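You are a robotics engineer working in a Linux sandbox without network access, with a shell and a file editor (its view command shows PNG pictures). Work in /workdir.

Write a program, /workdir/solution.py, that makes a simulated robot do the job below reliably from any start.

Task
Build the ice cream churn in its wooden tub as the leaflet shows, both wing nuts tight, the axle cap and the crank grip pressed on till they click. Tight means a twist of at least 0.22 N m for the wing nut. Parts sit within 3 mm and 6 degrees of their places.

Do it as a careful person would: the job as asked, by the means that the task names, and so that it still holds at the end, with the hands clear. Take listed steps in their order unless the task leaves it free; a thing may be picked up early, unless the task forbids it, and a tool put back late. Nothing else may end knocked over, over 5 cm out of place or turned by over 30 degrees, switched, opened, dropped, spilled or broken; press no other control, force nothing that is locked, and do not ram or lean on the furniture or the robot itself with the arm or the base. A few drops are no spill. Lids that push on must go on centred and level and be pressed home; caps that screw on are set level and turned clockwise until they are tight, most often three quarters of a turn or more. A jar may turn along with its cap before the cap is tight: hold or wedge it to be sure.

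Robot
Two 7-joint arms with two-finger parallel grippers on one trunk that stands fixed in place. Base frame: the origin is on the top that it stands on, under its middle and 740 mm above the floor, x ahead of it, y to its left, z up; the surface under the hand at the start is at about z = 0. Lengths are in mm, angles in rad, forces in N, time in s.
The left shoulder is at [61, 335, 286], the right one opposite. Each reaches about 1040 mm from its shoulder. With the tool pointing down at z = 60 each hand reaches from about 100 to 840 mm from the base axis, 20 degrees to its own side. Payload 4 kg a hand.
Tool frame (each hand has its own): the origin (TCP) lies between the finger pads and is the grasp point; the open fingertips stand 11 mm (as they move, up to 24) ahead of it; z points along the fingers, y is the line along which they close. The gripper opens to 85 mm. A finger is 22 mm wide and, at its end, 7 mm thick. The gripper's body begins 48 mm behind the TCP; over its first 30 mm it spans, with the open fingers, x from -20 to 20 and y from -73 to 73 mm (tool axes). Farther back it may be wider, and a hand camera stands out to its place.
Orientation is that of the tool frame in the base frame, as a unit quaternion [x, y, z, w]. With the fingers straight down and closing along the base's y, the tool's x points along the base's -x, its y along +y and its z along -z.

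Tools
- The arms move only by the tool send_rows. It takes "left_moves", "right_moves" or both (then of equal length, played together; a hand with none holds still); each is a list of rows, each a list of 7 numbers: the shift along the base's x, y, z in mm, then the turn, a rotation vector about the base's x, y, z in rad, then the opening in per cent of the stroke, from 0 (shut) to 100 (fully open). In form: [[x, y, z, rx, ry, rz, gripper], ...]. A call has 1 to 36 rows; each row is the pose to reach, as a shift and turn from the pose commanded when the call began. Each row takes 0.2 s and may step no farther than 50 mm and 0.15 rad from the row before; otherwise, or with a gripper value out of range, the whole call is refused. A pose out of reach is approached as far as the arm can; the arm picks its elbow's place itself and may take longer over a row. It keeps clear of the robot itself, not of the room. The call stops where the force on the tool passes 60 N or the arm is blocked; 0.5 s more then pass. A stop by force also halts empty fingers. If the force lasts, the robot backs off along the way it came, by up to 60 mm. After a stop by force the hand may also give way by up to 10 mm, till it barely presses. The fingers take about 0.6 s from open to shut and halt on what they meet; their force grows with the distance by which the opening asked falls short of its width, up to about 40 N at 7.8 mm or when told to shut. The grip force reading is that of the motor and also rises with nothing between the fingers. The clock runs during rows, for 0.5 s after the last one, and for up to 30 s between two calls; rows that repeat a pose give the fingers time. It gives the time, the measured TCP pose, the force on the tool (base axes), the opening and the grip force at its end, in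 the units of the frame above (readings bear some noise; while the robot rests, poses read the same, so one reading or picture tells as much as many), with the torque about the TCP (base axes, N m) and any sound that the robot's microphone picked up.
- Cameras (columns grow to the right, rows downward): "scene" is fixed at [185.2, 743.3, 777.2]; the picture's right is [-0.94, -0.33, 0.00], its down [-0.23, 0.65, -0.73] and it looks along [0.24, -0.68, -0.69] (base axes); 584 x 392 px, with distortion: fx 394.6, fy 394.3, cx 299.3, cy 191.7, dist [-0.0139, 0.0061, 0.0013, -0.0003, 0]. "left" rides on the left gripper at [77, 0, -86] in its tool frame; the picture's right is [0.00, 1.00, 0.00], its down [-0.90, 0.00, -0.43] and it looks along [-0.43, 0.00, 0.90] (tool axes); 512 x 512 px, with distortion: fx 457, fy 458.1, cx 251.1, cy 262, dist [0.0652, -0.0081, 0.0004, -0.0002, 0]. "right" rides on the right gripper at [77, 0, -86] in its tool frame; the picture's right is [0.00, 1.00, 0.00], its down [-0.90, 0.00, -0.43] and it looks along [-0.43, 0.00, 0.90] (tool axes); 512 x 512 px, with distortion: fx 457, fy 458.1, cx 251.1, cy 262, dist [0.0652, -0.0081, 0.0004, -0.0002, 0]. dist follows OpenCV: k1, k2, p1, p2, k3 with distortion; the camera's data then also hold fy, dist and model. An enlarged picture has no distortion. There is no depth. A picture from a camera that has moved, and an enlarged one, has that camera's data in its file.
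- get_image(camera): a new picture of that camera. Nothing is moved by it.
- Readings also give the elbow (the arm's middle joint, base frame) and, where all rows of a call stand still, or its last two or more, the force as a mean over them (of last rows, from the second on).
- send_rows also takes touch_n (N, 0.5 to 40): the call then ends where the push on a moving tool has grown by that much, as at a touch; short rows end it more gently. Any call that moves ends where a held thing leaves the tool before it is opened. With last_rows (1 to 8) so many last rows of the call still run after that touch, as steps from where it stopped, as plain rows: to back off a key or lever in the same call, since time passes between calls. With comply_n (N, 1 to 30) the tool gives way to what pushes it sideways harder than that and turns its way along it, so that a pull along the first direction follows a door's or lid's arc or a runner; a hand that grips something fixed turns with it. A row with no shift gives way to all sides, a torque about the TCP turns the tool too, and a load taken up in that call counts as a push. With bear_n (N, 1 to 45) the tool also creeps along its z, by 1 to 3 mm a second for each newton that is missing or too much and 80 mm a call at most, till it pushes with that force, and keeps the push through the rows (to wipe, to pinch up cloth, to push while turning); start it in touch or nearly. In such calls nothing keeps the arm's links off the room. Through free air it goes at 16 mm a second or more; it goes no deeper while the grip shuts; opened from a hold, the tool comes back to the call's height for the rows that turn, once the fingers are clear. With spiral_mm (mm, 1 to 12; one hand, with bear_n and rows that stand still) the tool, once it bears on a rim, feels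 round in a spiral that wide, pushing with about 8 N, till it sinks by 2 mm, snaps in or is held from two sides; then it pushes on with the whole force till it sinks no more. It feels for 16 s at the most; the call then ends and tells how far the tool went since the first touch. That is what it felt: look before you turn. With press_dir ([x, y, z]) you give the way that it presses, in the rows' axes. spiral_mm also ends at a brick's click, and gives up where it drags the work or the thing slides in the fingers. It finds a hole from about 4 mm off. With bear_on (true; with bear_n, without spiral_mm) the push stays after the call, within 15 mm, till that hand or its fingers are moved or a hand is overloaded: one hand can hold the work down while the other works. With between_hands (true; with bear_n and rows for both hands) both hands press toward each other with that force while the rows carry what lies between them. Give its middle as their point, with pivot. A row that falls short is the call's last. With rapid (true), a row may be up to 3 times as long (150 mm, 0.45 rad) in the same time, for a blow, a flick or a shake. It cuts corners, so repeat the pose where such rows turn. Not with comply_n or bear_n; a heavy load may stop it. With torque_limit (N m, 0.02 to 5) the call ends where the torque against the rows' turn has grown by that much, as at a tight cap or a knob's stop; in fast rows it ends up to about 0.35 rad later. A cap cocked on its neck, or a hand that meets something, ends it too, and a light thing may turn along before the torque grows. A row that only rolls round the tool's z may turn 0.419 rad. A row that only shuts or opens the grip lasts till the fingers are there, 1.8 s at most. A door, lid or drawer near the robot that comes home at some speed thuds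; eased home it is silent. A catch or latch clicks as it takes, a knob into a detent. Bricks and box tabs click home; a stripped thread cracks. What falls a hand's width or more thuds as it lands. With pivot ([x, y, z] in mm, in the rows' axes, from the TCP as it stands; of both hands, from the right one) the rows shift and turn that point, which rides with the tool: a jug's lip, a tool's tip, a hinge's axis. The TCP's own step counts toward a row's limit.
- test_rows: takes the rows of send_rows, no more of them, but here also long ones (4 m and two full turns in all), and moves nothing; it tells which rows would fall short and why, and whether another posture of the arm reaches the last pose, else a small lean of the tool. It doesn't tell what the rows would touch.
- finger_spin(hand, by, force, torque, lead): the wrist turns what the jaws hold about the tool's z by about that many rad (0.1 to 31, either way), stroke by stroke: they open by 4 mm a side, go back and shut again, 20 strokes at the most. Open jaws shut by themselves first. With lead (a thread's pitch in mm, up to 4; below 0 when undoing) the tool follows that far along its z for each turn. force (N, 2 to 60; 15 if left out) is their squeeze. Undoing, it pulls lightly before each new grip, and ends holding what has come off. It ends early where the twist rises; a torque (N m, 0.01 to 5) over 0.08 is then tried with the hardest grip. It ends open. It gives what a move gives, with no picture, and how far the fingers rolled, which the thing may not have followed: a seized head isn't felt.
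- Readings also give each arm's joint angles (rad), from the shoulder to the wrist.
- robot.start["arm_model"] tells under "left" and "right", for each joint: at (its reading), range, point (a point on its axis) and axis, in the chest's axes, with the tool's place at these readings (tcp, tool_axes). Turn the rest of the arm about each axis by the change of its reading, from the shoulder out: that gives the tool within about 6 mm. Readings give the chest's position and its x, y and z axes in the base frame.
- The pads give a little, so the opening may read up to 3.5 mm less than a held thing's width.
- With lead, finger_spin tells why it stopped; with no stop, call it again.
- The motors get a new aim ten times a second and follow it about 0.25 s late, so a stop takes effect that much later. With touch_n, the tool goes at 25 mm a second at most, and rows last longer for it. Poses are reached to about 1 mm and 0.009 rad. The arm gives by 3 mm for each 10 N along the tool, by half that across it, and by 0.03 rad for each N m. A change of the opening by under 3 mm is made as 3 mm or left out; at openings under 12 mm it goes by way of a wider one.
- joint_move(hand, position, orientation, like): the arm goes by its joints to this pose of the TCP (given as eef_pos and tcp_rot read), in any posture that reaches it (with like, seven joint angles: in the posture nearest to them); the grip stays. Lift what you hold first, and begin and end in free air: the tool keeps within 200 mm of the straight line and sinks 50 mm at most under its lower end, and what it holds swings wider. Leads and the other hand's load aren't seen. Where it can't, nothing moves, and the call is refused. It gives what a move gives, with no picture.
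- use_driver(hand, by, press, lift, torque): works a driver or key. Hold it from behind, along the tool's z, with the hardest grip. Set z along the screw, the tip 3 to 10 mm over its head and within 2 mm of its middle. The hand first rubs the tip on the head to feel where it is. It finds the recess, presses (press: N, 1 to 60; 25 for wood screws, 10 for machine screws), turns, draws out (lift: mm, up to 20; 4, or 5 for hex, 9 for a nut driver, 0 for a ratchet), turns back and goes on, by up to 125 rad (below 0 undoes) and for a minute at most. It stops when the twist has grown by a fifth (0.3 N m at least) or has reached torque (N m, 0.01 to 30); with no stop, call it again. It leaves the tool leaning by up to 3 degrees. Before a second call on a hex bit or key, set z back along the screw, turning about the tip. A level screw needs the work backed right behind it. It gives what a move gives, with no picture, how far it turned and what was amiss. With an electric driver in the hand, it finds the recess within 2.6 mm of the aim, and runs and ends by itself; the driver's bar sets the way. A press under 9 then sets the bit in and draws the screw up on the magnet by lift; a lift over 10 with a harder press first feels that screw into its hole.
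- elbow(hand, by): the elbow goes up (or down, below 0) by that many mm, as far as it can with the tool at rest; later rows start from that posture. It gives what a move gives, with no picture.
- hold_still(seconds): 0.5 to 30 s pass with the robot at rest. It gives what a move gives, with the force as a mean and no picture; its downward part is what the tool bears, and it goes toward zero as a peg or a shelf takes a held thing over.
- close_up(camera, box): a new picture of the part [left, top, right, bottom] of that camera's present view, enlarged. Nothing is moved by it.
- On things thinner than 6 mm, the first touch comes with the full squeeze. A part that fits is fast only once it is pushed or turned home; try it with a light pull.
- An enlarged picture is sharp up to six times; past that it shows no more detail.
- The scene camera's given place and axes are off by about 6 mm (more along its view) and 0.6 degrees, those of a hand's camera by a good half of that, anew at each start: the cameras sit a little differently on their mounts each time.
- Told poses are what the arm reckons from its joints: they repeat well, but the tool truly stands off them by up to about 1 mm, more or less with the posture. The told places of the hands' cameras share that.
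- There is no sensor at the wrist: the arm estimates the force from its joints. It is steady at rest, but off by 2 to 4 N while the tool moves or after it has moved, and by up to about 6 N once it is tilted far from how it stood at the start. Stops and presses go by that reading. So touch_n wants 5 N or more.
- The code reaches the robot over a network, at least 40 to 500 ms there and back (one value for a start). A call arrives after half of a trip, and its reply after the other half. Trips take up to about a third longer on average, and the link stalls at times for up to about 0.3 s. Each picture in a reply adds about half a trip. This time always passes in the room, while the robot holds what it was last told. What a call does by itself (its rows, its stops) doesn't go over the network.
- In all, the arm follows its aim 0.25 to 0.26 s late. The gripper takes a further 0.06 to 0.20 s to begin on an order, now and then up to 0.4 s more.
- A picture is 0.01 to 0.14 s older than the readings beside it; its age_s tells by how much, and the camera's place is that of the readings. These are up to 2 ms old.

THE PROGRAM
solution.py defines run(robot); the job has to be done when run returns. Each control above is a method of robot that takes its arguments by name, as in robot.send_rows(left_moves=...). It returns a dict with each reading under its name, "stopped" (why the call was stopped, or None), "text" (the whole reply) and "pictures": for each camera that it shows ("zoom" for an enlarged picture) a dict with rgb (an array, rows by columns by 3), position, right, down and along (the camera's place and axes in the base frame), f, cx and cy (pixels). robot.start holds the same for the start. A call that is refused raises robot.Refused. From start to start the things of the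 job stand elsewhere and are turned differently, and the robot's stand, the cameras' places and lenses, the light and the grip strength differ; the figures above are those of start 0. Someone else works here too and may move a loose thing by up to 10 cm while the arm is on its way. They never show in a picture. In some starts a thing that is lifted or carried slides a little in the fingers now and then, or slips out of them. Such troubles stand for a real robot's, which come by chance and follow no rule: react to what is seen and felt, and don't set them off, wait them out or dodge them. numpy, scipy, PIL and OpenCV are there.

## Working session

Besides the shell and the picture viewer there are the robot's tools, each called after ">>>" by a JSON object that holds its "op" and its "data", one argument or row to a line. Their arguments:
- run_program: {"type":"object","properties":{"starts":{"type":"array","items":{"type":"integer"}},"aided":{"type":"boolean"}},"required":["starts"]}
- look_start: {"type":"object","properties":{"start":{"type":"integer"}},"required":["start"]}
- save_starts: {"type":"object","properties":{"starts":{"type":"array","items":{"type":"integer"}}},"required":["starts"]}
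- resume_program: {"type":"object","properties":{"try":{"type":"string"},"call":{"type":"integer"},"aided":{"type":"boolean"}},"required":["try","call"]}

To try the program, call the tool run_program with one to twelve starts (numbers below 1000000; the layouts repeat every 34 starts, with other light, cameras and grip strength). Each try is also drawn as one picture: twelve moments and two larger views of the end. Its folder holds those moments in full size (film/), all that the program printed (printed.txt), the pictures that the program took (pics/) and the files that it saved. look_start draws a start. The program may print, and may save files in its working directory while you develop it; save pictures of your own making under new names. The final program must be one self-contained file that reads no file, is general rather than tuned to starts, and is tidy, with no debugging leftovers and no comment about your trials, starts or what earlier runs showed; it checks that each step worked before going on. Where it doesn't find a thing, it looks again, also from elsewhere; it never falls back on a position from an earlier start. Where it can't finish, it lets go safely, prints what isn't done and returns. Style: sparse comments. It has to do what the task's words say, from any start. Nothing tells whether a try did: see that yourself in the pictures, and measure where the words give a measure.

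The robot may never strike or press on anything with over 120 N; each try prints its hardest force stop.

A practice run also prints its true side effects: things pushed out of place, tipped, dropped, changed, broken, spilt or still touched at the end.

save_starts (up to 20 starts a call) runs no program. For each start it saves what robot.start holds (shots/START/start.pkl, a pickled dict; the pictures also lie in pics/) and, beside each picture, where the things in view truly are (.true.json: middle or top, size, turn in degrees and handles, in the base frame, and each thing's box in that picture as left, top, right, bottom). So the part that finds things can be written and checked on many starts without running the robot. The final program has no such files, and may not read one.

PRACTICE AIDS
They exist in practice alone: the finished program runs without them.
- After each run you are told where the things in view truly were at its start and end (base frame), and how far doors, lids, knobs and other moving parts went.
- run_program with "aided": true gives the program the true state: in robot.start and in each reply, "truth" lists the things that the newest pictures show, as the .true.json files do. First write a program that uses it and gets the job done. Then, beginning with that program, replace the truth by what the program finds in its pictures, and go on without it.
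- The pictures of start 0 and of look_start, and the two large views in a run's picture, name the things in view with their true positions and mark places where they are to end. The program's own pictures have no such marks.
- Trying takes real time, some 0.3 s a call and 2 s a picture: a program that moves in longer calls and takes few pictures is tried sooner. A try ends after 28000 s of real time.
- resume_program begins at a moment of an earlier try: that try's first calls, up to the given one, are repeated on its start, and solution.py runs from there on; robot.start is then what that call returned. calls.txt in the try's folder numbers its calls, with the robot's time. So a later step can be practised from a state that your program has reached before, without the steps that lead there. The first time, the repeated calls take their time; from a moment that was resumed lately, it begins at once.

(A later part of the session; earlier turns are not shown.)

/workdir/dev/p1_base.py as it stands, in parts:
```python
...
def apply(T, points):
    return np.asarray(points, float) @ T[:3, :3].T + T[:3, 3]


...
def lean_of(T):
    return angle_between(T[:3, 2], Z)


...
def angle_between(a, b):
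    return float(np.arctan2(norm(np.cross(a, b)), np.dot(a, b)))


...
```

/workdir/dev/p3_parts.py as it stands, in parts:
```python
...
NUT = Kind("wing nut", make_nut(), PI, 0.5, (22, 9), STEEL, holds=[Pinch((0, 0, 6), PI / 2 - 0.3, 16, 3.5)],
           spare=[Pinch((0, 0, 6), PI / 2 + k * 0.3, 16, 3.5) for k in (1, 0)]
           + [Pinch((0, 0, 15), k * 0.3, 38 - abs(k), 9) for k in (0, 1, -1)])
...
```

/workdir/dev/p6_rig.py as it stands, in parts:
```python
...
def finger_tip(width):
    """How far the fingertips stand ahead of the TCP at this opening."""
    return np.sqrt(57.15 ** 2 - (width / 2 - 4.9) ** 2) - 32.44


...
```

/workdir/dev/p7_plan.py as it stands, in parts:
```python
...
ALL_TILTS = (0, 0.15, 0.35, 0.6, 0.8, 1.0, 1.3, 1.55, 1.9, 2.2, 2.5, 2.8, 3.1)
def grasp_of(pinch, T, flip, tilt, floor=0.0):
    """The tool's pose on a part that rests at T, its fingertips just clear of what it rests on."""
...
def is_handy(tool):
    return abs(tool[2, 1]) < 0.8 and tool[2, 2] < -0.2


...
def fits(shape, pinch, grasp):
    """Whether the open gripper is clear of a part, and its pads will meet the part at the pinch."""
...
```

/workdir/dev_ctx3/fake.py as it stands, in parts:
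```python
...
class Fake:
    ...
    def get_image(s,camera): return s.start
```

```bash
cd /workdir; cat dev/resume.py; cat dev/d_log.py; cat dev/d_aid.py; cat dev/m.py; cat dev/t5.py
```

```text
import sys,pickle,base64,subprocess
t,tag=sys.argv[1:3]; raw=open(f'runs/{t}/state_{tag}.pkl','rb').read()
open('/tmp/state.py','w').write(f'\nSTATE={base64.b64encode(raw)!r}\nFIRST={int(tag)}\n')
subprocess.run(['dev/build.sh','dev/d_aid.py','dev/d_log.py','/tmp/state.py',*sys.argv[3:]]); print('resume',t,'call',pickle.loads(raw)['n'])

# ---- dev logging
import inspect, traceback
LOG=dict(n=0,job=None,truth={})
_out=open('log.txt','w')
def log(*a): _out.write(' '.join(map(str,a))+'\n'); _out.flush()
def overlay(v,items,others=(),im=None):
    im=v.rgb.copy() if im is None else im
    for sh,T,col in items:
        rows=v.edges_of(sh,T,others); uv,n=v.trace(rows,T)
        for p in uv: cv2.circle(im,tuple(np.round(p*16).astype(int)),12,col,-1,cv2.LINE_AA,4)
    return im
def caller():
    f=sys._getframe(2)
    while f.f_code.co_name in('call','rows','glide','lower','set_fingers','_call','roll','check_move','<genexpr>'): f=f.f_back
    return f.f_code.co_name
import sys
def name_of(shape): return [k.name for k in TRUTH_NAMES.values() if k.shape.solids is shape.solids][0].replace(' ','')
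def truth_of(shape,T):
    c=[(norm(np.array(t['centre'])-apply(T,k.shape.box.mean(0))),np.array(t['centre'])-apply(T,k.shape.box.mean(0)),t) for t in LOG.get('last',[]) for k in [TRUTH_NAMES.get(t['name'])] if k and k.shape.solids is shape.solids]
    if not c: return ''
    _,d,t=min(c,key=lambda x:x[0]); return f'true-est={d.round(1)} yaw={t["yaw"]} tilt={t["tilt"]}'
def pack(v): return dict(png=cv2.imencode('.jpg',v.rgb,[1,95])[1],f=v.f,centre=v.centre,T=v.T,fingers=[b[1] for b in v.blockers])
def record(who,views,shape,T,F,others,frame):
    fr=pose(T[:3,3]) if frame is None else frame
    d=inv(fr)@F@inv(T)@fr; LOG['n']+=1
    v=views[-1]; name=name_of(shape)
    log(f'   [{LOG["n"]}] {who} {name} d={show(d).round(1)} sc={v.score(shape,T,others):.2f}>{v.score(shape,F,others):.2f}/{len(v.edges_of(shape,F,others))} at {show(F).round(1)}',truth_of(shape,F))
    cv2.imwrite(f'dbg{LOG["n"]:03d}_{who}_{name}.jpg',overlay(v,[(shape,F,(0,255,0))],others)[...,::-1])
    pickle.dump(dict(who=who,views=[pack(v) for v in views],T=T,F=F,name=name,frame=frame,truth=LOG.get('last'),others=[(name_of(s),P) for s,P in others]),open(f'dbg{LOG["n"]:03d}.pkl','wb'))
_refine=refine
def refine(views,shape,T,sigma,reach=3.0,others=(),frame=None):
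    F=_refine(views,shape,T,sigma,reach,others,frame)
    f=sys._getframe(1); who=f.f_code.co_name
    if who not in ('search','locate','pinpoint','fit_hold','fitted','fit_anyhow','<listcomp>','<genexpr>'): record(who,views,shape,T,F,others,frame)
    return F
_fit_hold=fit_hold
def fit_hold(view,shape,T,frame):
    s,F=_fit_hold(view,shape,T,frame); record('measure_hold',[view],shape,T,F,(),frame); return s,F
_confirm=Scout.confirm
def confirm(self,part,poses):
    s,F=_confirm(self,part,poses); record('confirm',[LOG['view']],part.shape,poses[0],F,self.rig.scenery(),None); log(f'       rel={s/part.kind.clarity:.2f} of {len(poses)} lean={np.degrees(lean_of(F)):.0f}'); return s,F
Scout.confirm=confirm
_view=Rig.view
def view(self,*a): LOG['view']=_view(self,*a); return LOG['view']
Rig.view=view
_locate=locate
def locate(view,kind,rest,centre,radius,others=(),**k):
    s,F=_locate(view,kind,rest,centre,radius,others,**k); who=sys._getframe(1).f_code.co_name
    if who=='approach': record('locate_'+who,[view],kind.shape,rest,F,others,None); log(f'       rel={s/kind.clarity:.2f}')
    return s,F
_pinpoint=pinpoint
def pinpoint(view,shape,T,point,yaws,others):
    s,F=_pinpoint(view,shape,T,point,yaws,others); record('pinpoint',[view],shape,T,F,others,pose(point)); return s,F
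_note=Rig.note
def note(self,r):
    _note(self,r)
    if getattr(self,'things',None) is None or 'last' not in LOG: LOG['last']=r.get('truth',[])
Rig.note=note
_call=Rig.call
def call(self,name,**a):
    held=self.held
    try: return _call(self,name,**a)
    finally:
        r=self.now
        h=a.get('hand') or ('left' if 'left_moves' in a else 'right')
        if name!='joint_move' or r['stopped'] or held or r.get('heard'):
            opts={k:v for k,v in a.items() if not k.endswith('moves') and k!='hand'} if name!='joint_move' else 'J'
            last=np.round(a[h+'_moves'][-1],1)[[0,1,2,5]].tolist() if h+'_moves' in a else ''
            part=f' part={self.load[:3,3].round(1)}' if held else f' tcp={self.tool(h)[:3,3].round(1)}'
            who=caller()
            tq=f' M={r[h+"_ft_torque"][2]} q={np.round(r[h+"_joint angles"],1)[[2,6]]}' if who in('tighten','feels_tight','start_thread') else ''
            log(f'{r["time"]:.0f} #{self.robot.n} {who} {h[0]} {last} {opts or ""}{part} F={r[h+"_wrist_force"]} w={r[h+"_grip_width"]}{tq} {(r["stopped"] or "").split(";")[0].split("): ")[-1]} {r.get("heard") or ""}')
Rig.call=call
_calibrate=calibrate
def calibrate(*a):
    m,T=_calibrate(*a); log('   calibrate',len(a[0]),show(m),show(T),truth_of(TUB.shape,T)); return m,T
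_report=report
def report(t):
    LOG['t']=LOG.get('t',0)+1
    if LOG['t']>16: log('!! too many'); raise SystemExit
    _report(f'[{LOG["job"].rig.now["time"]:.0f}s] {t}'); log('!! TROUBLE',type(t).__name__,t,[f.name for f in traceback.extract_tb(t.__traceback__)][-4:])
_scan=Scout.scan
def scan(self,parts):
    t=time.process_time(); log('  scan',self.rig.hand,self.rig.tool(self.rig.hand)[:3,3].round(),len(parts)); _scan(self,parts)
    log('  scanned',round(time.process_time()-t,1),'s; missing',[p.name for p in parts if p.T is None])
Scout.scan=scan
_pick=Job.pick
def pick(self,part,plan):
    log(f'  plan {part.name} {plan.hand} cost={plan.cost:.1f} w={plan.width} tilt={np.degrees(angle_between((plan.start@plan.grasp)[:3,2],-Z)):.0f}/{np.degrees(angle_between((plan.goals[0]@plan.grasp)[:3,2],-Z)):.0f} from {show(plan.start).round()} to {show(plan.goals[0]).round()} cpu={time.process_time():.0f}')
    _pick(self,part,plan)
Job.pick=pick
def packl(v): return dict(pack(v),png=cv2.imencode('.png',v.rgb)[1])
_id=Scout.identify
def identify(self,part,views,centre,guesses):
    t=time.process_time(); who=sys._getframe(1).f_code.co_name
    ok=_id(self,part,views,centre,guesses); res=sorted(LOG['fa'],key=lambda f:-f[0]*(1+part.credit(f[2])/part.kind.clarity)); others=self.rig.scenery(part); LOG['n']+=1; T=res[0][2]
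    log(f'   [{LOG["n"]}] identify/{who} {part.name} ok={ok} seed={centre.round()} rank={res[0][0]:.1f} rel={res[0][1]/part.kind.clarity:.2f} at {show(T).round(1)} lean={np.degrees(lean_of(T)):.0f}',truth_of(part.shape,T),f'{time.process_time()-t:.0f}s')
    rows=[np.hstack([overlay(v,[(part.shape,T,(0,255,0))],others) for v in views])]
    mv=LOG.get('mv') if who=='search_churn' else None
    if mv: rows.append(np.hstack([np.uint8(v.rgb*(0.3+0.7*m[...,None])) for v,m in zip(*mv)]))
    cv2.imwrite(f'fm{LOG["n"]:03d}.jpg',np.vstack(rows)[...,::-1])
    pickle.dump(dict(name=name_of(part.shape),who=who,views=mv and list(map(packl,mv[0])),masks=mv and [np.uint8(255*m) for m in mv[1]],close=list(map(packl,views)),seed=centre,guesses=list(guesses),last=part.last_seen,F=T,truth=None,truth2=LOG.get('last'),others=[(name_of(s),P) for s,P in others],ground=self.tub.T),open(f'fm{LOG["n"]:03d}.pkl','wb'))
    return ok
Scout.identify=identify
_fa=fit_anyhow
def fit_anyhow(*a): LOG['fa']=_fa(*a); return LOG['fa']
_mp=marked_places
def marked_places(views,masks,*a):
    LOG['mv']=views,masks; res=list(_mp(views,masks,*a)); LOG['n']+=1; log(f'   [{LOG["n"]}] marked',np.round(res).tolist())
    cv2.imwrite(f'mk{LOG["n"]:03d}.jpg',np.hstack([np.uint8(v.rgb*(0.3+0.7*m[...,None])) for v,m in zip(views,masks)])[...,::-1]); return res
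_bm=Scout.brightness_of_mouth
def brightness_of_mouth(self,can,T): r=_bm(self,can,T); log('   identify end',apply(T,128*Z).round(),round(float(r),2)); return r
Scout.brightness_of_mouth=brightness_of_mouth
_ev=evidence
def evidence(views,shape,T,others,*a):
    r=_ev(views,shape,T,others,*a)
    if sys._getframe(2).f_code.co_name=='review': log(f'   evidence {name_of(shape)} {r[0]/r[1]:.3f} n={r[1]}')
    return r
class Proxy:
    def __init__(s,robot,start=None,n=0): s.r=robot; s.start=start or robot.start; s.n=n; s.Refused=robot.Refused
    def __getattr__(s,name):
        f=getattr(s.r,name)
        def g(**a):
            s.n+=1; r=f(**a)
            if name in('get_image','close_up') and r.get('truth') is not None: LOG['last']=r['truth']
            return r
        return g
def plain(v):
    return {k:plain(x) for k,x in v.items()} if isinstance(v,dict) else v
def save(job,tag):
    rig=job.rig; st=plain({k:v for k,v in rig.robot.start.items() if k!='text'})
    for p in st['pictures'].values(): p['rgb']=np.zeros(p['rgb'].shape[:2]+(0,),np.uint8)
    pickle.dump(dict(kinds=1,n=rig.robot.n,start=st,rig={k:getattr(rig,k) for k in('mount','opening','folded','wall','aimed','hand')},things=[{k:v for k,v in vars(t).items() if k not in('kind','shape')} for t in rig.things],calibrated=job.scout.calibrated,ground=job.planner.ground.points),open(f'state_{tag}.pkl','wb'))
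def restore(job,S):
    ds=S['things']
    if 'kinds' not in S: ds=ds[:-2]+ds[:-3:-1]
    for t,d in zip(job.rig.things,ds):
        vars(t).update(d)
        for s in STEPS:
            if s.kind is t.kind and t.seat is not None and np.allclose(t.seat,s.seat): t.seat=s.seat
def begin(robot):
    if 'STATE' in globals():
        import base64; S=pickle.loads(base64.b64decode(STATE))
        job=Job(Proxy(robot,S['start'],S['n'])); job.rig.note(robot.start); vars(job.rig).update(S['rig']); job.scout.calibrated=S['calibrated']; job.planner.ground=Delaunay(S['ground'])
        restore(job,S)
        LOG['job']=job; return job,FIRST
    LOG['job']=Job(Proxy(robot)); return LOG['job'],None
_build=Job.build
def build(self,step):
    k=[s is step for s in STEPS].index(True); k=k if k>LOG.get('k',-1) else LOG['k']+1; LOG['k']=k
    save(self,k); log('==',k,step.kind.name); _build(self,step)
Job.build=build
_cf=Job.crank_forward
def crank_forward(self): save(self,14); log('== 14 crank'); _cf(self)
Job.crank_forward=crank_forward
def run(robot):
    job,first=begin(robot); left=list(STEPS[(first or 0):globals().get('LAST',14)])
    try:
        if first is None: job.prepare()
        else:
            for p in job.scout.parts: p.fast=p.seat is not None
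            job.scout.memory=job.scout.overview()
        job.complete(left)
        print('done'); log('== 20 done')
    except Trouble as t: report(t); print('gave up',job.left_to_do()[:2])
    except Exception: print(traceback.format_exc()[-900:]); log(traceback.format_exc())
    job.stand_back(); log('cpu',time.process_time())

import pickle, time
np.set_printoptions(precision=2,suppress=True,linewidth=200)
TRUTH_NAMES={'freezer block':BLOCK,'cream can':CAN,'churn paddle':PADDLE,'clear churn cover':COVER,'churn bridge':BRIDGE,'brass bush':BUSH,'small gear':SMALL_GEAR,'large gear':LARGE_GEAR,'crank arm':CRANK,'wing nut':NUT,'axle cap':CAP,'wooden crank grip':GRIP,'churn tub':TUB,'leaflet':LEAFLET}
def truth_pose(t):
    k=TRUTH_NAMES[t['name']]; R=turn(Z*np.radians(t['yaw']))
    if k is GRIP and t['tilt']>45: R=R@turn(-Y*np.radians(t['tilt']))
    mid=k.shape.box.mean(0)
    if k is LEAFLET: mid=np.array([0,0,133])
    T=pose(t['centre'])@R@pose(-mid)
    if abs(t['foot_top_z'][0])<1 and t['tilt']<5: T[2,3]=0
    return k,T
def show(T): return np.r_[T[:3,3],np.degrees(rotvec(T))]
import sys,glob,cv2; sys.path.insert(0,'dev')
from u import mont
t=sys.argv[1]; n=int(sys.argv[2]); size=int(sys.argv[3]); ims=[]
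for a in sys.argv[4:]:
    f=(glob.glob(f'runs/{t}/dbg{int(a[1:]):03d}_*.jpg') if a[0]=='d' else glob.glob(f'runs/{t}/pics/{int(a):03d}_*.png'))[0]
    im=cv2.resize(cv2.imread(f),(size,size),interpolation=cv2.INTER_AREA); cv2.putText(im,a,(3,14),0,0.5,(255,255,0),1); ims.append(im[...,::-1])
mont(ims,n,'/tmp/m.png')
# planner test for fallen parts: t5.py LAYOUT kinds...
import sys,types,os; os.chdir('/workdir')
exec(open('dev/d_data.py').read())
from fake import Fake
M=types.SimpleNamespace(**globals())
n=int(sys.argv[1]); rng=np.random.default_rng(n)
robot=Fake(n,M); job=Job(robot); rig=job.rig
for t in robot.start['truth']:
    k,T=truth_pose(t)
    if k is GRIP: T=GRIP.shape.grounded(T)
    th=[x for x in rig.things if x.kind is k and x.T is None][0]; th.T=T
rig.wall=job.tub.T@shift(0,500,0); job.planner.ground=Delaunay([t.middle[:2] for t in job.scout.parts if t.T is not None])
for step,part in zip(STEPS,job.scout.parts):
    seat=job.seat_by(step,step.mouths[0]); home=part.middle
    if (len(sys.argv)<3 or part.name.split()[-1] in sys.argv[2:]) and part is [p for p in job.scout.parts if p.kind is step.kind][0]:
      out=[]; t0=time.time()
      for rest in part.kind.rests[1:]:
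        if part.kind is SMALL_GEAR and rest[2,2]<-.9: continue
        for _ in range(50):
            part.T=flat(*(home[:2]+rng.normal(0,40,2)),rng.uniform(0,6.3))@pose(-apply(rest,part.shape.middle)*(1,1,0))@rest
            if rig.clearance('left',raised(apply(part.T,part.shape.sparse),0),[part],-200)>15: break
        s=f'{np.degrees(lean_of(part.T)):.0f}'
        for hop in range(5):
            if job.planner.to_seat(part,part.T,step,seat): break
            plan=job.planner.to_stop(part,step,seat)
            if not plan: s+=' FAIL'; break
            rig.hand=plan.hand; tl=lambda T: round(np.degrees(angle_between((T@plan.grasp)[:3,2],-Z)))
            part.T=part.shape.settled(plan.goals[0])
            s+=f' w{plan.width}:{tl(plan.start)}/{tl(plan.goals[0])}>{np.degrees(lean_of(plan.goals[0])):.0f}>{np.degrees(lean_of(part.T)):.0f}'
        else: s+=' LOOP'
        out.append(s)
      print(part.name,f'{time.time()-t0:.0f}s:',' | '.join(out),flush=True)
    part.T=seat@(SAG if part.kind is CRANK else np.eye(4)); part.seat=step.seat
```

```bash
cd /workdir; python3 - <<'E'
import json,glob
calls=[l.split() for l in open('runs/047_start132/calls.txt')]
n=0;out={}
for c in calls:
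    if len(c)>=4 and c[3] in('send_rows','get_image','close_up'):
        n+=1; out[int(c[0])]=(n,c[3])
print({k:v for k,v in out.items() if 395<=k<=416})
fs=sorted(glob.glob('runs/047_start132/pics/*.png')); print(len(fs), fs[:8])
print([f.split('/')[-1] for f in fs if 175<=int(f.split('/')[-1][:3])<=200])
print(open(fs[200][:-4]+'.json').read()[:600])
E
```

```text
{395: (323, 'close_up'), 397: (324, 'close_up'), 399: (325, 'close_up'), 401: (326, 'close_up'), 402: (327, 'send_rows'), 404: (328, 'close_up'), 405: (329, 'send_rows'), 406: (330, 'close_up'), 407: (331, 'send_rows'), 408: (332, 'send_rows'), 409: (333, 'send_rows'), 410: (334, 'send_rows'), 411: (335, 'send_rows'), 414: (336, 'send_rows'), 415: (337, 'get_image'), 416: (338, 'close_up')}
442 ['runs/047_start132/pics/000_left.png', 'runs/047_start132/pics/000_right.png', 'runs/047_start132/pics/000_scene.png', 'runs/047_start132/pics/005_left.png', 'runs/047_start132/pics/007_left.png', 'runs/047_start132/pics/010_left.png', 'runs/047_start132/pics/013_left.png', 'runs/047_start132/pics/016_left.png']
['176_zoom.png', '177_left.png', '180_zoom.png', '186_zoom.png', '191_left.png', '193_left.png', '195_left.png', '199_zoom.png']
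{"position": [182.2, 280.3, 380.4], "right": [0.9813, -0.1922, 0.0036], "down": [-0.1922, -0.9813, -0.0022], "along": [0.004, 0.0014, -1.0], "f": 2308.5, "cx": 987.1, "cy": 176.0, "age_s": 0.032}
```

```bash
cd /workdir; ls runs/047_start132/pics/*.png | awk -F/ '{print $NF}' | awk -F_ '$1>=385 && $1<=425' | tr '\n' ' '
```

```text
388_zoom.png 394_zoom.png 401_zoom.png 415_left.png 417_left.png 419_left.png 423_zoom.png 425_zoom.png 
```

```bash
cd /workdir; cat > dev/picof.py <<'E'
import glob,sys
def picmap(t):
    calls=[l.split() for l in open(f'/workdir/runs/{t}/calls.txt')]
    cs=[int(c[0]) for c in calls if len(c)>=4 and c[3] in('get_image','close_up')]
    fs=sorted(int(f.split('/')[-1].split('_')[0]) for f in glob.glob(f'/workdir/runs/{t}/pics/*.png'))[3:]
    return dict(zip(cs,fs)),len(cs),len(fs)
if __name__=='__main__':
    m,a,b=picmap(sys.argv[1]); print(a,b,{k:v for k,v in m.items() if int(sys.argv[2])<=k<=int(sys.argv[3])})
E
python3 dev/picof.py 047_start132 385 430
```

```text
439 439 {391: 436, 392: 437, 393: 438, 394: 439, 395: 440, 397: 442, 399: 444, 401: 447, 404: 450, 406: 452, 415: 462, 416: 463, 417: 464, 418: 465, 419: 466, 421: 468, 423: 470, 425: 472, 427: 475, 428: 476, 429: 477, 430: 478}
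```

```bash
cd /workdir; python3 dev/m.py 047_start132 3 400 442 444 447 450 452 463; ls runs/047_start132/film
```

```text
00_0s.png
01_60s.png
02_109s.png
03_174s.png
04_277s.png
05_433s.png
06_682s.png
07_851s.png
08_1046s.png
09_1300s.png
10_1618s.png
11_1926s.png
```

View /tmp/m.png

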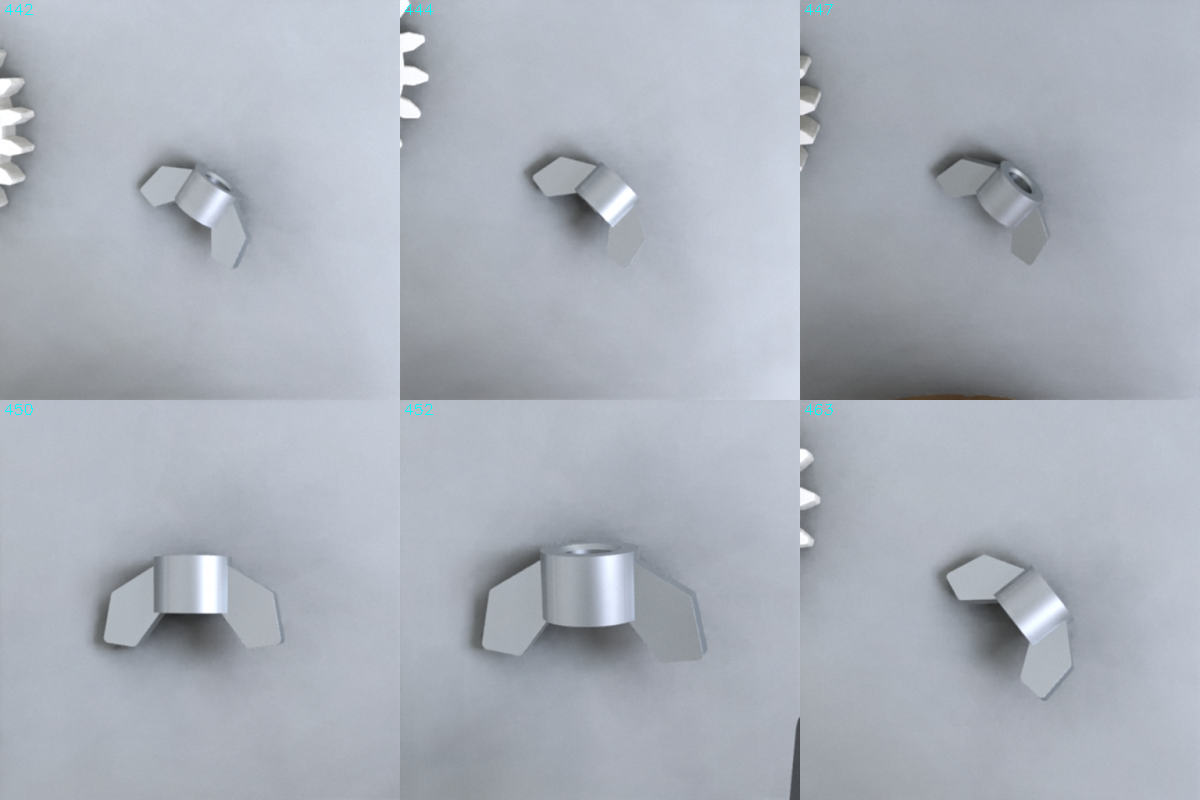

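```bash
cd /workdir; cp solution.py /tmp/plain_047.py; cat > solution.py <<'E'
import numpy as np, cv2
def run(robot):
    s=robot.start
    for h in ('left','right'): print(h, s[h+'_eef_pos'], s[h+'_tcp_rot'], s[h+'_grip_width'], s[h+'_wrist_force'])
    h='left' if s['left_eef_pos'][2]<s['right_eef_pos'][2] else 'right'
    print([ (t['name'],t['centre'],t['tilt'],t['yaw'],t['size'] if 'size' in t else None) for t in s.get('truth',[]) if t['name']=='wing nut'])
    r=robot.get_image(camera=h)
    for w in (46,42,38,34,30,20,0):
        r=robot.send_rows(**{h+'_moves':[[0,0,0,0,0,0,w/0.852]]})
        print(w, r[h+'_grip_width'], r[h+'_grip_force'], r[h+'_wrist_force'])
        r=robot.close_up(camera=h,box=[156,200,356,400]); print([ (t['centre'],t['tilt'],t['yaw']) for t in r.get('truth',[]) if t['name']=='wing nut'])
E
```

```text
(no output)
```

>>> {"op": "resume_program", "data": {
  "try": "047_start132",
  "call": 407,
  "aided": true
}}

```text
start 132: the program ran to its end; ended at 638 s after 15 calls; force stops 0; side effects: ic nut1 is still touched; picture: runs/048_start132/film.png
truly, at the start (base frame, mm): freezer block middle [537.0, 195.0, 66.0], turned -87.0 degrees; freezer block middle [540.0, 87.0, 66.0], turned -7.0 degrees; cream can middle [544.0, 336.0, 64.0], turned -174.0 degrees; clear churn cover middle [464.0, 470.0, 11.0], turned 86.0 degrees; churn bridge middle [519.0, -182.0, 26.0], turned -84.0 degrees; brass bush middle [490.0, 213.0, 9.0], turned -25.0 degrees; small gear middle [174.0, 273.0, 5.0], turned 8.0 degrees; large gear middle [539.0, 15.0, 11.0], turned 166.0 degrees; crank arm middle [312.0, -171.0, 15.0], turned -101.0 degrees; wing nut middle [207.0, -16.0, 9.0], turned 111.0 degrees; wing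 nut middle [442.0, -67.0, 9.0], turned 173.0 degrees; axle cap middle [601.0, -230.0, 8.0], turned 160.0 degrees; wooden crank grip middle [380.0, -278.0, 12.0], turned 0.0 degrees; churn tub middle [345.0, 100.0, 90.0], turned -90.0 degrees; leaflet middle [743.0, 87.0, 133.0], turned -87.0 degrees
truly, at the end (base frame, mm): freezer block middle [411.0, 99.0, 78.0], turned -90.0 degrees; freezer block middle [279.0, 100.0, 78.0], turned -90.0 degrees; cream can middle [344.0, 99.0, 76.0], turned -161.0 degrees; churn paddle middle [344.0, 98.0, 102.0], turned -31.0 degrees; clear churn cover middle [344.0, 98.0, 145.0], turned 68.0 degrees; churn bridge middle [345.0, 100.0, 186.0], turned -90.0 degrees; brass bush middle [490.0, 213.0, 9.0], turned -25.0 degrees; small gear middle [174.0, 273.0, 5.0], turned 8.0 degrees; large gear middle [539.0, 15.0, 11.0], turned 166.0 degrees; crank arm middle [312.0, -171.0, 15.0], turned -101.0 degrees; wing nut middle [345.0, -12.0, 179.0], turned -153.0 degrees; wing nut middle [466.0, -27.0, 8.0], turned 179.0 degrees; churn tub middle [345.0, 100.0, 90.0], turned -90.0 degrees; leaflet middle [743.0, 87.0, 133.0], turned -87.0 degrees
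left [460.5, -18.7, 27.4] [0.747, -0.651, 0.088, 0.097] 53.3 [-1.0, 2.8, 0.3]
right [302.9, -328.3, 1048.5] [0.644, -0.028, 0.763, -0.036] 85.3 [-1.0, 1.5, -2.0]
[('wing nut', [345.0, -12.0, 179.0], 0, -153.0, [38.0, 16.0, 18.0]), ('wing nut', [461.0, -27.0, 8.0], 90, -171.0, [38.0, 16.0, 18.0])]
46 46.4 0.0 [-0.1, 0.9, 0.1]
[([345.0, -12.0, 179.0], 0, -153.0), ([461.0, -27.0, 8.0], 90, -171.0)]
42 42.5 0.1 [-0.1, 0.9, 0.1]
[([345.0, -12.0, 179.0], 0, -153.0), ([461.0, -27.0, 8.0], 90, -171.0)]
38 38.5 0.1 [-0.1, 0.9, 0.1]
[([345.0, -12.0, 179.0], 0, -153.0), ([461.0, -27.0, 8.0], 90, -171.0)]
34 34.6 0.5 [-0.3, 1.6, 1.4]
[([345.0, -12.0, 179.0], 0, -153.0), ([462.0, -27.0, 8.0], 90, -174.0)]
30 29.5 0.0 [-1.8, 1.0, 1.2]
[([345.0, -12.0, 179.0], 0, -153.0), ([465.0, -27.0, 8.0], 91, 179.0)]
20 24.5 17.9 [-0.1, 1.6, 1.5]
[([345.0, -12.0, 179.0], 0, -153.0), ([466.0, -27.0, 8.0], 90, 179.0)]
0 24.5 31.4 [1.4, 2.0, 2.1]
[([345.0, -12.0, 179.0], 0, -153.0), ([466.0, -27.0, 8.0], 90, 179.0)]
```

```bash
cd /workdir; cp /tmp/plain_047.py solution.py; cat > /tmp/a.py <<'E'
import sys,types,os; os.chdir('/workdir')
exec(open('dev/d_data.py').read())
for rest in NUT.rests:
    print('rest lean',np.degrees(lean_of(rest)).round(),'x slope',np.degrees(np.arcsin(rest[2,0])).round(),'z',rest[2,3].round(1))
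    if lean_of(rest)<0.1: continue
    for pinch in NUT.holds+NUT.spare:
        for tilt in ALL_TILTS:
            for side in {tilt,-tilt}:
                g=grasp_of(pinch,rest,0,side,0)
                if is_handy(rest@g) and fits(NUT.shape,pinch,g):
                    x,y,z=apply(inv(g),NUT.shape.skin).T; tip=finger_tip(pinch.width)
                    ov=[ (tip-z[(abs(x)<11)&(s*y>pinch.width/2-3)]).max(initial=-9).round(1) for s in (1,-1)]
                    t=rest@g
                    print('   ',pinch.width,round(pinch.heading,1),side,'side',t[2,1].round(2),'lean',np.degrees(angle_between(t[:3,2],-Z)).round(),'overlap',ov)
E
python3 /tmp/a.py
```

```text
rest lean 0.0 x slope 0.0 z 0.0
rest lean 180.0 x slope 0.0 z 18.0
    16 1.3 1.9 side 0.0 lean 71.0 overlap [np.float64(18.5), np.float64(11.3)]
    16 1.3 -1.9 side 0.0 lean 71.0 overlap [np.float64(11.3), np.float64(18.5)]
    16 1.3 2.2 side 0.0 lean 54.0 overlap [np.float64(14.9), np.float64(11.6)]
    16 1.3 -2.2 side 0.0 lean 54.0 overlap [np.float64(11.6), np.float64(14.9)]
    16 1.3 2.5 side 0.0 lean 37.0 overlap [np.float64(11.7), np.float64(11.7)]
    16 1.3 -2.5 side 0.0 lean 37.0 overlap [np.float64(11.7), np.float64(11.7)]
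    16 1.3 2.8 side 0.0 lean 20.0 overlap [np.float64(11.0), np.float64(11.1)]
    16 1.3 -2.8 side 0.0 lean 20.0 overlap [np.float64(11.1), np.float64(11.0)]
    16 1.3 3.1 side 0.0 lean 2.0 overlap [np.float64(9.7), np.float64(9.7)]
    16 1.3 -3.1 side 0.0 lean 2.0 overlap [np.float64(9.7), np.float64(9.7)]
    16 1.9 1.9 side -0.0 lean 71.0 overlap [np.float64(11.3), np.float64(18.5)]
    16 1.9 -1.9 side -0.0 lean 71.0 overlap [np.float64(18.5), np.float64(11.3)]
    16 1.9 2.2 side -0.0 lean 54.0 overlap [np.float64(11.6), np.float64(14.9)]
    16 1.9 -2.2 side -0.0 lean 54.0 overlap [np.float64(14.9), np.float64(11.6)]
    16 1.9 2.5 side -0.0 lean 37.0 overlap [np.float64(11.7), np.float64(11.7)]
    16 1.9 -2.5 side -0.0 lean 37.0 overlap [np.float64(11.7), np.float64(11.7)]
    16 1.9 2.8 side -0.0 lean 20.0 overlap [np.float64(11.1), np.float64(11.0)]
    16 1.9 -2.8 side -0.0 lean 20.0 overlap [np.float64(11.0), np.float64(11.1)]
    16 1.9 3.1 side -0.0 lean 2.0 overlap [np.float64(9.7), np.float64(9.7)]
    16 1.9 -3.1 side -0.0 lean 2.0 overlap [np.float64(9.7), np.float64(9.7)]
    16 1.6 1.9 side 0.0 lean 71.0 overlap [np.float64(11.8), np.float64(11.8)]
    16 1.6 -1.9 side 0.0 lean 71.0 overlap [np.float64(11.8), np.float64(11.8)]
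    16 1.6 2.2 side 0.0 lean 54.0 overlap [np.float64(12.0), np.float64(12.0)]
    16 1.6 -2.2 side 0.0 lean 54.0 overlap [np.float64(12.0), np.float64(12.0)]
    16 1.6 2.5 side 0.0 lean 37.0 overlap [np.float64(12.0), np.float64(12.0)]
    16 1.6 -2.5 side 0.0 lean 37.0 overlap [np.float64(12.0), np.float64(12.0)]
    16 1.6 2.8 side 0.0 lean 20.0 overlap [np.float64(11.2), np.float64(11.2)]
    16 1.6 -2.8 side 0.0 lean 20.0 overlap [np.float64(11.2), np.float64(11.2)]
    16 1.6 3.1 side 0.0 lean 2.0 overlap [np.float64(9.8), np.float64(9.8)]
    16 1.6 -3.1 side 0.0 lean 2.0 overlap [np.float64(9.8), np.float64(9.8)]
    38 0.0 1.9 side 0.0 lean 71.0 overlap [np.float64(19.0), np.float64(19.0)]
    38 0.0 -1.9 side 0.0 lean 71.0 overlap [np.float64(19.0), np.float64(19.0)]
    38 0.0 2.2 side 0.0 lean 54.0 overlap [np.float64(15.0), np.float64(15.0)]
    38 0.0 -2.2 side 0.0 lean 54.0 overlap [np.float64(15.0), np.float64(15.0)]
    38 0.0 2.5 side 0.0 lean 37.0 overlap [np.float64(10.3), np.float64(10.3)]
    38 0.0 -2.5 side 0.0 lean 37.0 overlap [np.float64(10.3), np.float64(10.3)]
    38 0.0 2.8 side 0.0 lean 20.0 overlap [np.float64(7.8), np.float64(7.8)]
    38 0.0 -2.8 side 0.0 lean 20.0 overlap [np.float64(7.8), np.float64(7.8)]
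    38 0.0 3.1 side 0.0 lean 2.0 overlap [np.float64(8.7), np.float64(8.7)]
    38 0.0 -3.1 side 0.0 lean 2.0 overlap [np.float64(8.7), np.float64(8.7)]
    37 0.3 1.9 side 0.0 lean 71.0 overlap [np.float64(23.5), np.float64(14.4)]
    37 0.3 -1.9 side 0.0 lean 71.0 overlap [np.float64(14.4), np.float64(23.5)]
    37 0.3 2.5 side 0.0 lean 37.0 overlap [np.float64(10.8), np.float64(7.4)]
    37 0.3 -2.5 side 0.0 lean 37.0 overlap [np.float64(7.4), np.float64(10.8)]
    37 0.3 2.8 side 0.0 lean 20.0 overlap [np.float64(8.9), np.float64(6.2)]
    37 0.3 -2.8 side 0.0 lean 20.0 overlap [np.float64(6.2), np.float64(8.9)]
    37 0.3 3.1 side 0.0 lean 2.0 overlap [np.float64(8.8), np.float64(8.5)]
    37 0.3 -3.1 side 0.0 lean 2.0 overlap [np.float64(8.5), np.float64(8.8)]
    37 -0.3 1.9 side 0.0 lean 71.0 overlap [np.float64(14.4), np.float64(23.5)]
    37 -0.3 -1.9 side 0.0 lean 71.0 overlap [np.float64(23.5), np.float64(14.4)]
    37 -0.3 2.5 side 0.0 lean 37.0 overlap [np.float64(7.4), np.float64(10.8)]
    37 -0.3 -2.5 side 0.0 lean 37.0 overlap [np.float64(10.8), np.float64(7.4)]
    37 -0.3 2.8 side 0.0 lean 20.0 overlap [np.float64(6.2), np.float64(8.9)]
    37 -0.3 -2.8 side 0.0 lean 20.0 overlap [np.float64(8.9), np.float64(6.2)]
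    37 -0.3 3.1 side 0.0 lean 2.0 overlap [np.float64(8.5), np.float64(8.8)]
    37 -0.3 -3.1 side 0.0 lean 2.0 overlap [np.float64(8.8), np.float64(8.5)]
rest lean 43.0 x slope -39.0 z 5.5
    16 1.3 0 side 0.06 lean 43.0 overlap [np.float64(7.3), np.float64(14.5)]
    16 1.3 0.15 side 0.06 lean 52.0 overlap [np.float64(8.8), np.float64(13.3)]
    16 1.3 -0.15 side 0.06 lean 35.0 overlap [np.float64(7.9), np.float64(16.3)]
    16 1.3 0.35 side 0.06 lean 63.0 overlap [np.float64(11.1), np.float64(11.9)]
    16 1.3 -0.35 side 0.06 lean 23.0 overlap [np.float64(9.5), np.float64(19.8)]
    16 1.3 0.6 side 0.06 lean 78.0 overlap [np.float64(24.6), np.float64(13.6)]
    16 1.3 -0.6 side 0.06 lean 9.0 overlap [np.float64(10.7), np.float64(23.5)]
    16 1.3 -0.8 side 0.06 lean 5.0 overlap [np.float64(10.9), np.float64(24.7)]
    16 1.3 -1.0 side 0.06 lean 15.0 overlap [np.float64(10.9), np.float64(25.1)]
    16 1.3 -1.3 side 0.06 lean 32.0 overlap [np.float64(9.1), np.float64(22.9)]
    16 1.3 -1.55 side 0.06 lean 46.0 overlap [np.float64(8.5), np.float64(20.9)]
    16 1.3 -1.9 side 0.06 lean 66.0 overlap [np.float64(12.4), np.float64(19.6)]
    16 1.9 0 side 0.44 lean 43.0 overlap [np.float64(9.5), np.float64(2.3)]
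    16 1.9 0.15 side 0.44 lean 50.0 overlap [np.float64(9.8), np.float64(4.0)]
    16 1.9 -0.15 side 0.44 lean 37.0 overlap [np.float64(10.8), np.float64(1.8)]
    16 1.9 0.35 side 0.44 lean 60.0 overlap [np.float64(10.7), np.float64(6.5)]
    16 1.9 -0.35 side 0.44 lean 30.0 overlap [np.float64(13.4), np.float64(2.5)]
    16 1.9 0.6 side 0.44 lean 72.0 overlap [np.float64(11.8), np.float64(10.8)]
    16 1.9 -0.6 side 0.44 lean 26.0 overlap [np.float64(17.8), np.float64(5.0)]
    16 1.9 -0.8 side 0.44 lean 28.0 overlap [np.float64(17.7), np.float64(3.9)]
    16 1.9 -1.0 side 0.44 lean 33.0 overlap [np.float64(17.5), np.float64(3.3)]
    16 1.9 -1.3 side 0.44 lean 45.0 overlap [np.float64(18.6), np.float64(4.9)]
    16 1.9 -1.55 side 0.44 lean 57.0 overlap [np.float64(20.6), np.float64(8.2)]
    16 1.9 -1.9 side 0.44 lean 75.0 overlap [np.float64(24.1), np.float64(13.8)]
    16 1.6 0 side 0.26 lean 43.0 overlap [np.float64(5.4), np.float64(5.4)]
    16 1.6 0.15 side 0.26 lean 51.0 overlap [np.float64(7.2), np.float64(7.2)]
    16 1.6 -0.15 side 0.26 lean 35.0 overlap [np.float64(5.3), np.float64(5.3)]
    16 1.6 0.35 side 0.26 lean 62.0 overlap [np.float64(9.9), np.float64(9.9)]
    16 1.6 -0.35 side 0.26 lean 26.0 overlap [np.float64(6.2), np.float64(6.2)]
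    16 1.6 0.6 side 0.26 lean 76.0 overlap [np.float64(13.9), np.float64(13.9)]
    16 1.6 -0.6 side 0.26 lean 17.0 overlap [np.float64(8.6), np.float64(8.6)]
    16 1.6 -0.8 side 0.26 lean 16.0 overlap [np.float64(9.3), np.float64(9.3)]
    16 1.6 -1.0 side 0.26 lean 22.0 overlap [np.float64(7.7), np.float64(7.7)]
    16 1.6 -1.3 side 0.26 lean 36.0 overlap [np.float64(7.0), np.float64(7.0)]
    16 1.6 -1.55 side 0.26 lean 50.0 overlap [np.float64(8.2), np.float64(8.2)]
    16 1.6 -1.9 side 0.26 lean 69.0 overlap [np.float64(13.1), np.float64(13.1)]
rest lean 90.0 x slope 11.0 z 8.0
    38 0.0 -1.0 side 0.2 lean 34.0 overlap [np.float64(1.8), np.float64(2.1)]
    38 0.0 -1.55 side 0.2 lean 11.0 overlap [np.float64(1.7), np.float64(1.7)]
    38 0.0 -2.2 side 0.2 lean 38.0 overlap [np.float64(1.8), np.float64(1.8)]
rest lean 43.0 x slope -39.0 z 5.5
    16 1.3 0 side -0.44 lean 43.0 overlap [np.float64(2.3), np.float64(9.5)]
    16 1.3 0.15 side -0.44 lean 50.0 overlap [np.float64(4.0), np.float64(9.8)]
    16 1.3 -0.15 side -0.44 lean 37.0 overlap [np.float64(1.8), np.float64(10.8)]
    16 1.3 0.35 side -0.44 lean 60.0 overlap [np.float64(6.5), np.float64(10.7)]
    16 1.3 -0.35 side -0.44 lean 30.0 overlap [np.float64(2.5), np.float64(13.4)]
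    16 1.3 0.6 side -0.44 lean 72.0 overlap [np.float64(10.8), np.float64(11.8)]
    16 1.3 -0.6 side -0.44 lean 26.0 overlap [np.float64(5.0), np.float64(17.8)]
    16 1.3 -0.8 side -0.44 lean 28.0 overlap [np.float64(3.9), np.float64(17.7)]
    16 1.3 -1.0 side -0.44 lean 33.0 overlap [np.float64(3.3), np.float64(17.5)]
    16 1.3 -1.3 side -0.44 lean 45.0 overlap [np.float64(4.9), np.float64(18.6)]
    16 1.3 -1.55 side -0.44 lean 57.0 overlap [np.float64(8.2), np.float64(20.6)]
    16 1.3 -1.9 side -0.44 lean 75.0 overlap [np.float64(13.8), np.float64(24.1)]
    16 1.9 0 side -0.06 lean 43.0 overlap [np.float64(14.5), np.float64(7.3)]
    16 1.9 0.15 side -0.06 lean 52.0 overlap [np.float64(13.3), np.float64(8.8)]
    16 1.9 -0.15 side -0.06 lean 35.0 overlap [np.float64(16.3), np.float64(7.9)]
    16 1.9 0.35 side -0.06 lean 63.0 overlap [np.float64(11.9), np.float64(11.1)]
    16 1.9 -0.35 side -0.06 lean 23.0 overlap [np.float64(19.8), np.float64(9.5)]
    16 1.9 0.6 side -0.06 lean 78.0 overlap [np.float64(13.6), np.float64(24.6)]
    16 1.9 -0.6 side -0.06 lean 9.0 overlap [np.float64(23.5), np.float64(10.7)]
    16 1.9 -0.8 side -0.06 lean 5.0 overlap [np.float64(24.7), np.float64(10.9)]
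    16 1.9 -1.0 side -0.06 lean 15.0 overlap [np.float64(25.1), np.float64(10.9)]
    16 1.9 -1.3 side -0.06 lean 32.0 overlap [np.float64(22.9), np.float64(9.1)]
    16 1.9 -1.55 side -0.06 lean 46.0 overlap [np.float64(20.9), np.float64(8.5)]
    16 1.9 -1.9 side -0.06 lean 66.0 overlap [np.float64(19.6), np.float64(12.4)]
    16 1.6 0 side -0.26 lean 43.0 overlap [np.float64(5.4), np.float64(5.4)]
    16 1.6 0.15 side -0.26 lean 51.0 overlap [np.float64(7.2), np.float64(7.2)]
    16 1.6 -0.15 side -0.26 lean 35.0 overlap [np.float64(5.3), np.float64(5.3)]
    16 1.6 0.35 side -0.26 lean 62.0 overlap [np.float64(9.9), np.float64(9.9)]
    16 1.6 -0.35 side -0.26 lean 26.0 overlap [np.float64(6.2), np.float64(6.2)]
    16 1.6 0.6 side -0.26 lean 76.0 overlap [np.float64(13.9), np.float64(13.9)]
    16 1.6 -0.6 side -0.26 lean 17.0 overlap [np.float64(8.6), np.float64(8.6)]
    16 1.6 -0.8 side -0.26 lean 16.0 overlap [np.float64(9.3), np.float64(9.3)]
    16 1.6 -1.0 side -0.26 lean 22.0 overlap [np.float64(7.7), np.float64(7.7)]
    16 1.6 -1.3 side -0.26 lean 36.0 overlap [np.float64(7.0), np.float64(7.0)]
    16 1.6 -1.55 side -0.26 lean 50.0 overlap [np.float64(8.2), np.float64(8.2)]
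    16 1.6 -1.9 side -0.26 lean 69.0 overlap [np.float64(13.1), np.float64(13.1)]
rest lean 90.0 x slope -19.0 z 8.0
    37 0.3 -0.35 side -0.03 lean 70.0 overlap [np.float64(5.4), np.float64(17.9)]
    37 0.3 -0.6 side -0.03 lean 56.0 overlap [np.float64(3.6), np.float64(16.1)]
    37 0.3 -0.8 side -0.03 lean 44.0 overlap [np.float64(2.0), np.float64(14.1)]
    37 0.3 -1.0 side -0.03 lean 33.0 overlap [np.float64(2.3), np.float64(12.4)]
    37 0.3 -1.3 side -0.03 lean 16.0 overlap [np.float64(1.4), np.float64(11.6)]
    37 0.3 -1.55 side -0.03 lean 2.0 overlap [np.float64(2.4), np.float64(13.0)]
    37 0.3 -1.9 side -0.03 lean 19.0 overlap [np.float64(2.6), np.float64(12.3)]
    37 0.3 -2.2 side -0.03 lean 36.0 overlap [np.float64(2.1), np.float64(14.7)]
    37 0.3 -2.5 side -0.03 lean 53.0 overlap [np.float64(-9.0), np.float64(18.6)]
rest lean 130.0 x slope -0.0 z 13.0
    38 0.0 1.0 side -0.0 lean 72.0 overlap [np.float64(14.8), np.float64(14.7)]
    38 0.0 1.3 side -0.0 lean 55.0 overlap [np.float64(10.1), np.float64(10.1)]
    38 0.0 1.55 side -0.0 lean 41.0 overlap [np.float64(6.4), np.float64(6.4)]
    38 0.0 1.9 side -0.0 lean 21.0 overlap [np.float64(4.8), np.float64(4.8)]
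    38 0.0 2.2 side -0.0 lean 4.0 overlap [np.float64(7.4), np.float64(7.4)]
    38 0.0 2.5 side -0.0 lean 14.0 overlap [np.float64(7.6), np.float64(7.6)]
    38 0.0 2.8 side -0.0 lean 31.0 overlap [np.float64(9.2), np.float64(9.2)]
    38 0.0 -2.8 side -0.0 lean 70.0 overlap [np.float64(21.0), np.float64(21.0)]
rest lean 108.0 x slope -11.0 z 10.9
    38 0.0 1.3 side -0.19 lean 35.0 overlap [np.float64(1.5), np.float64(1.5)]
    38 0.0 1.9 side -0.19 lean 11.0 overlap [np.float64(2.6), np.float64(2.6)]
    38 0.0 2.2 side -0.19 lean 21.0 overlap [np.float64(1.9), np.float64(1.7)]
```

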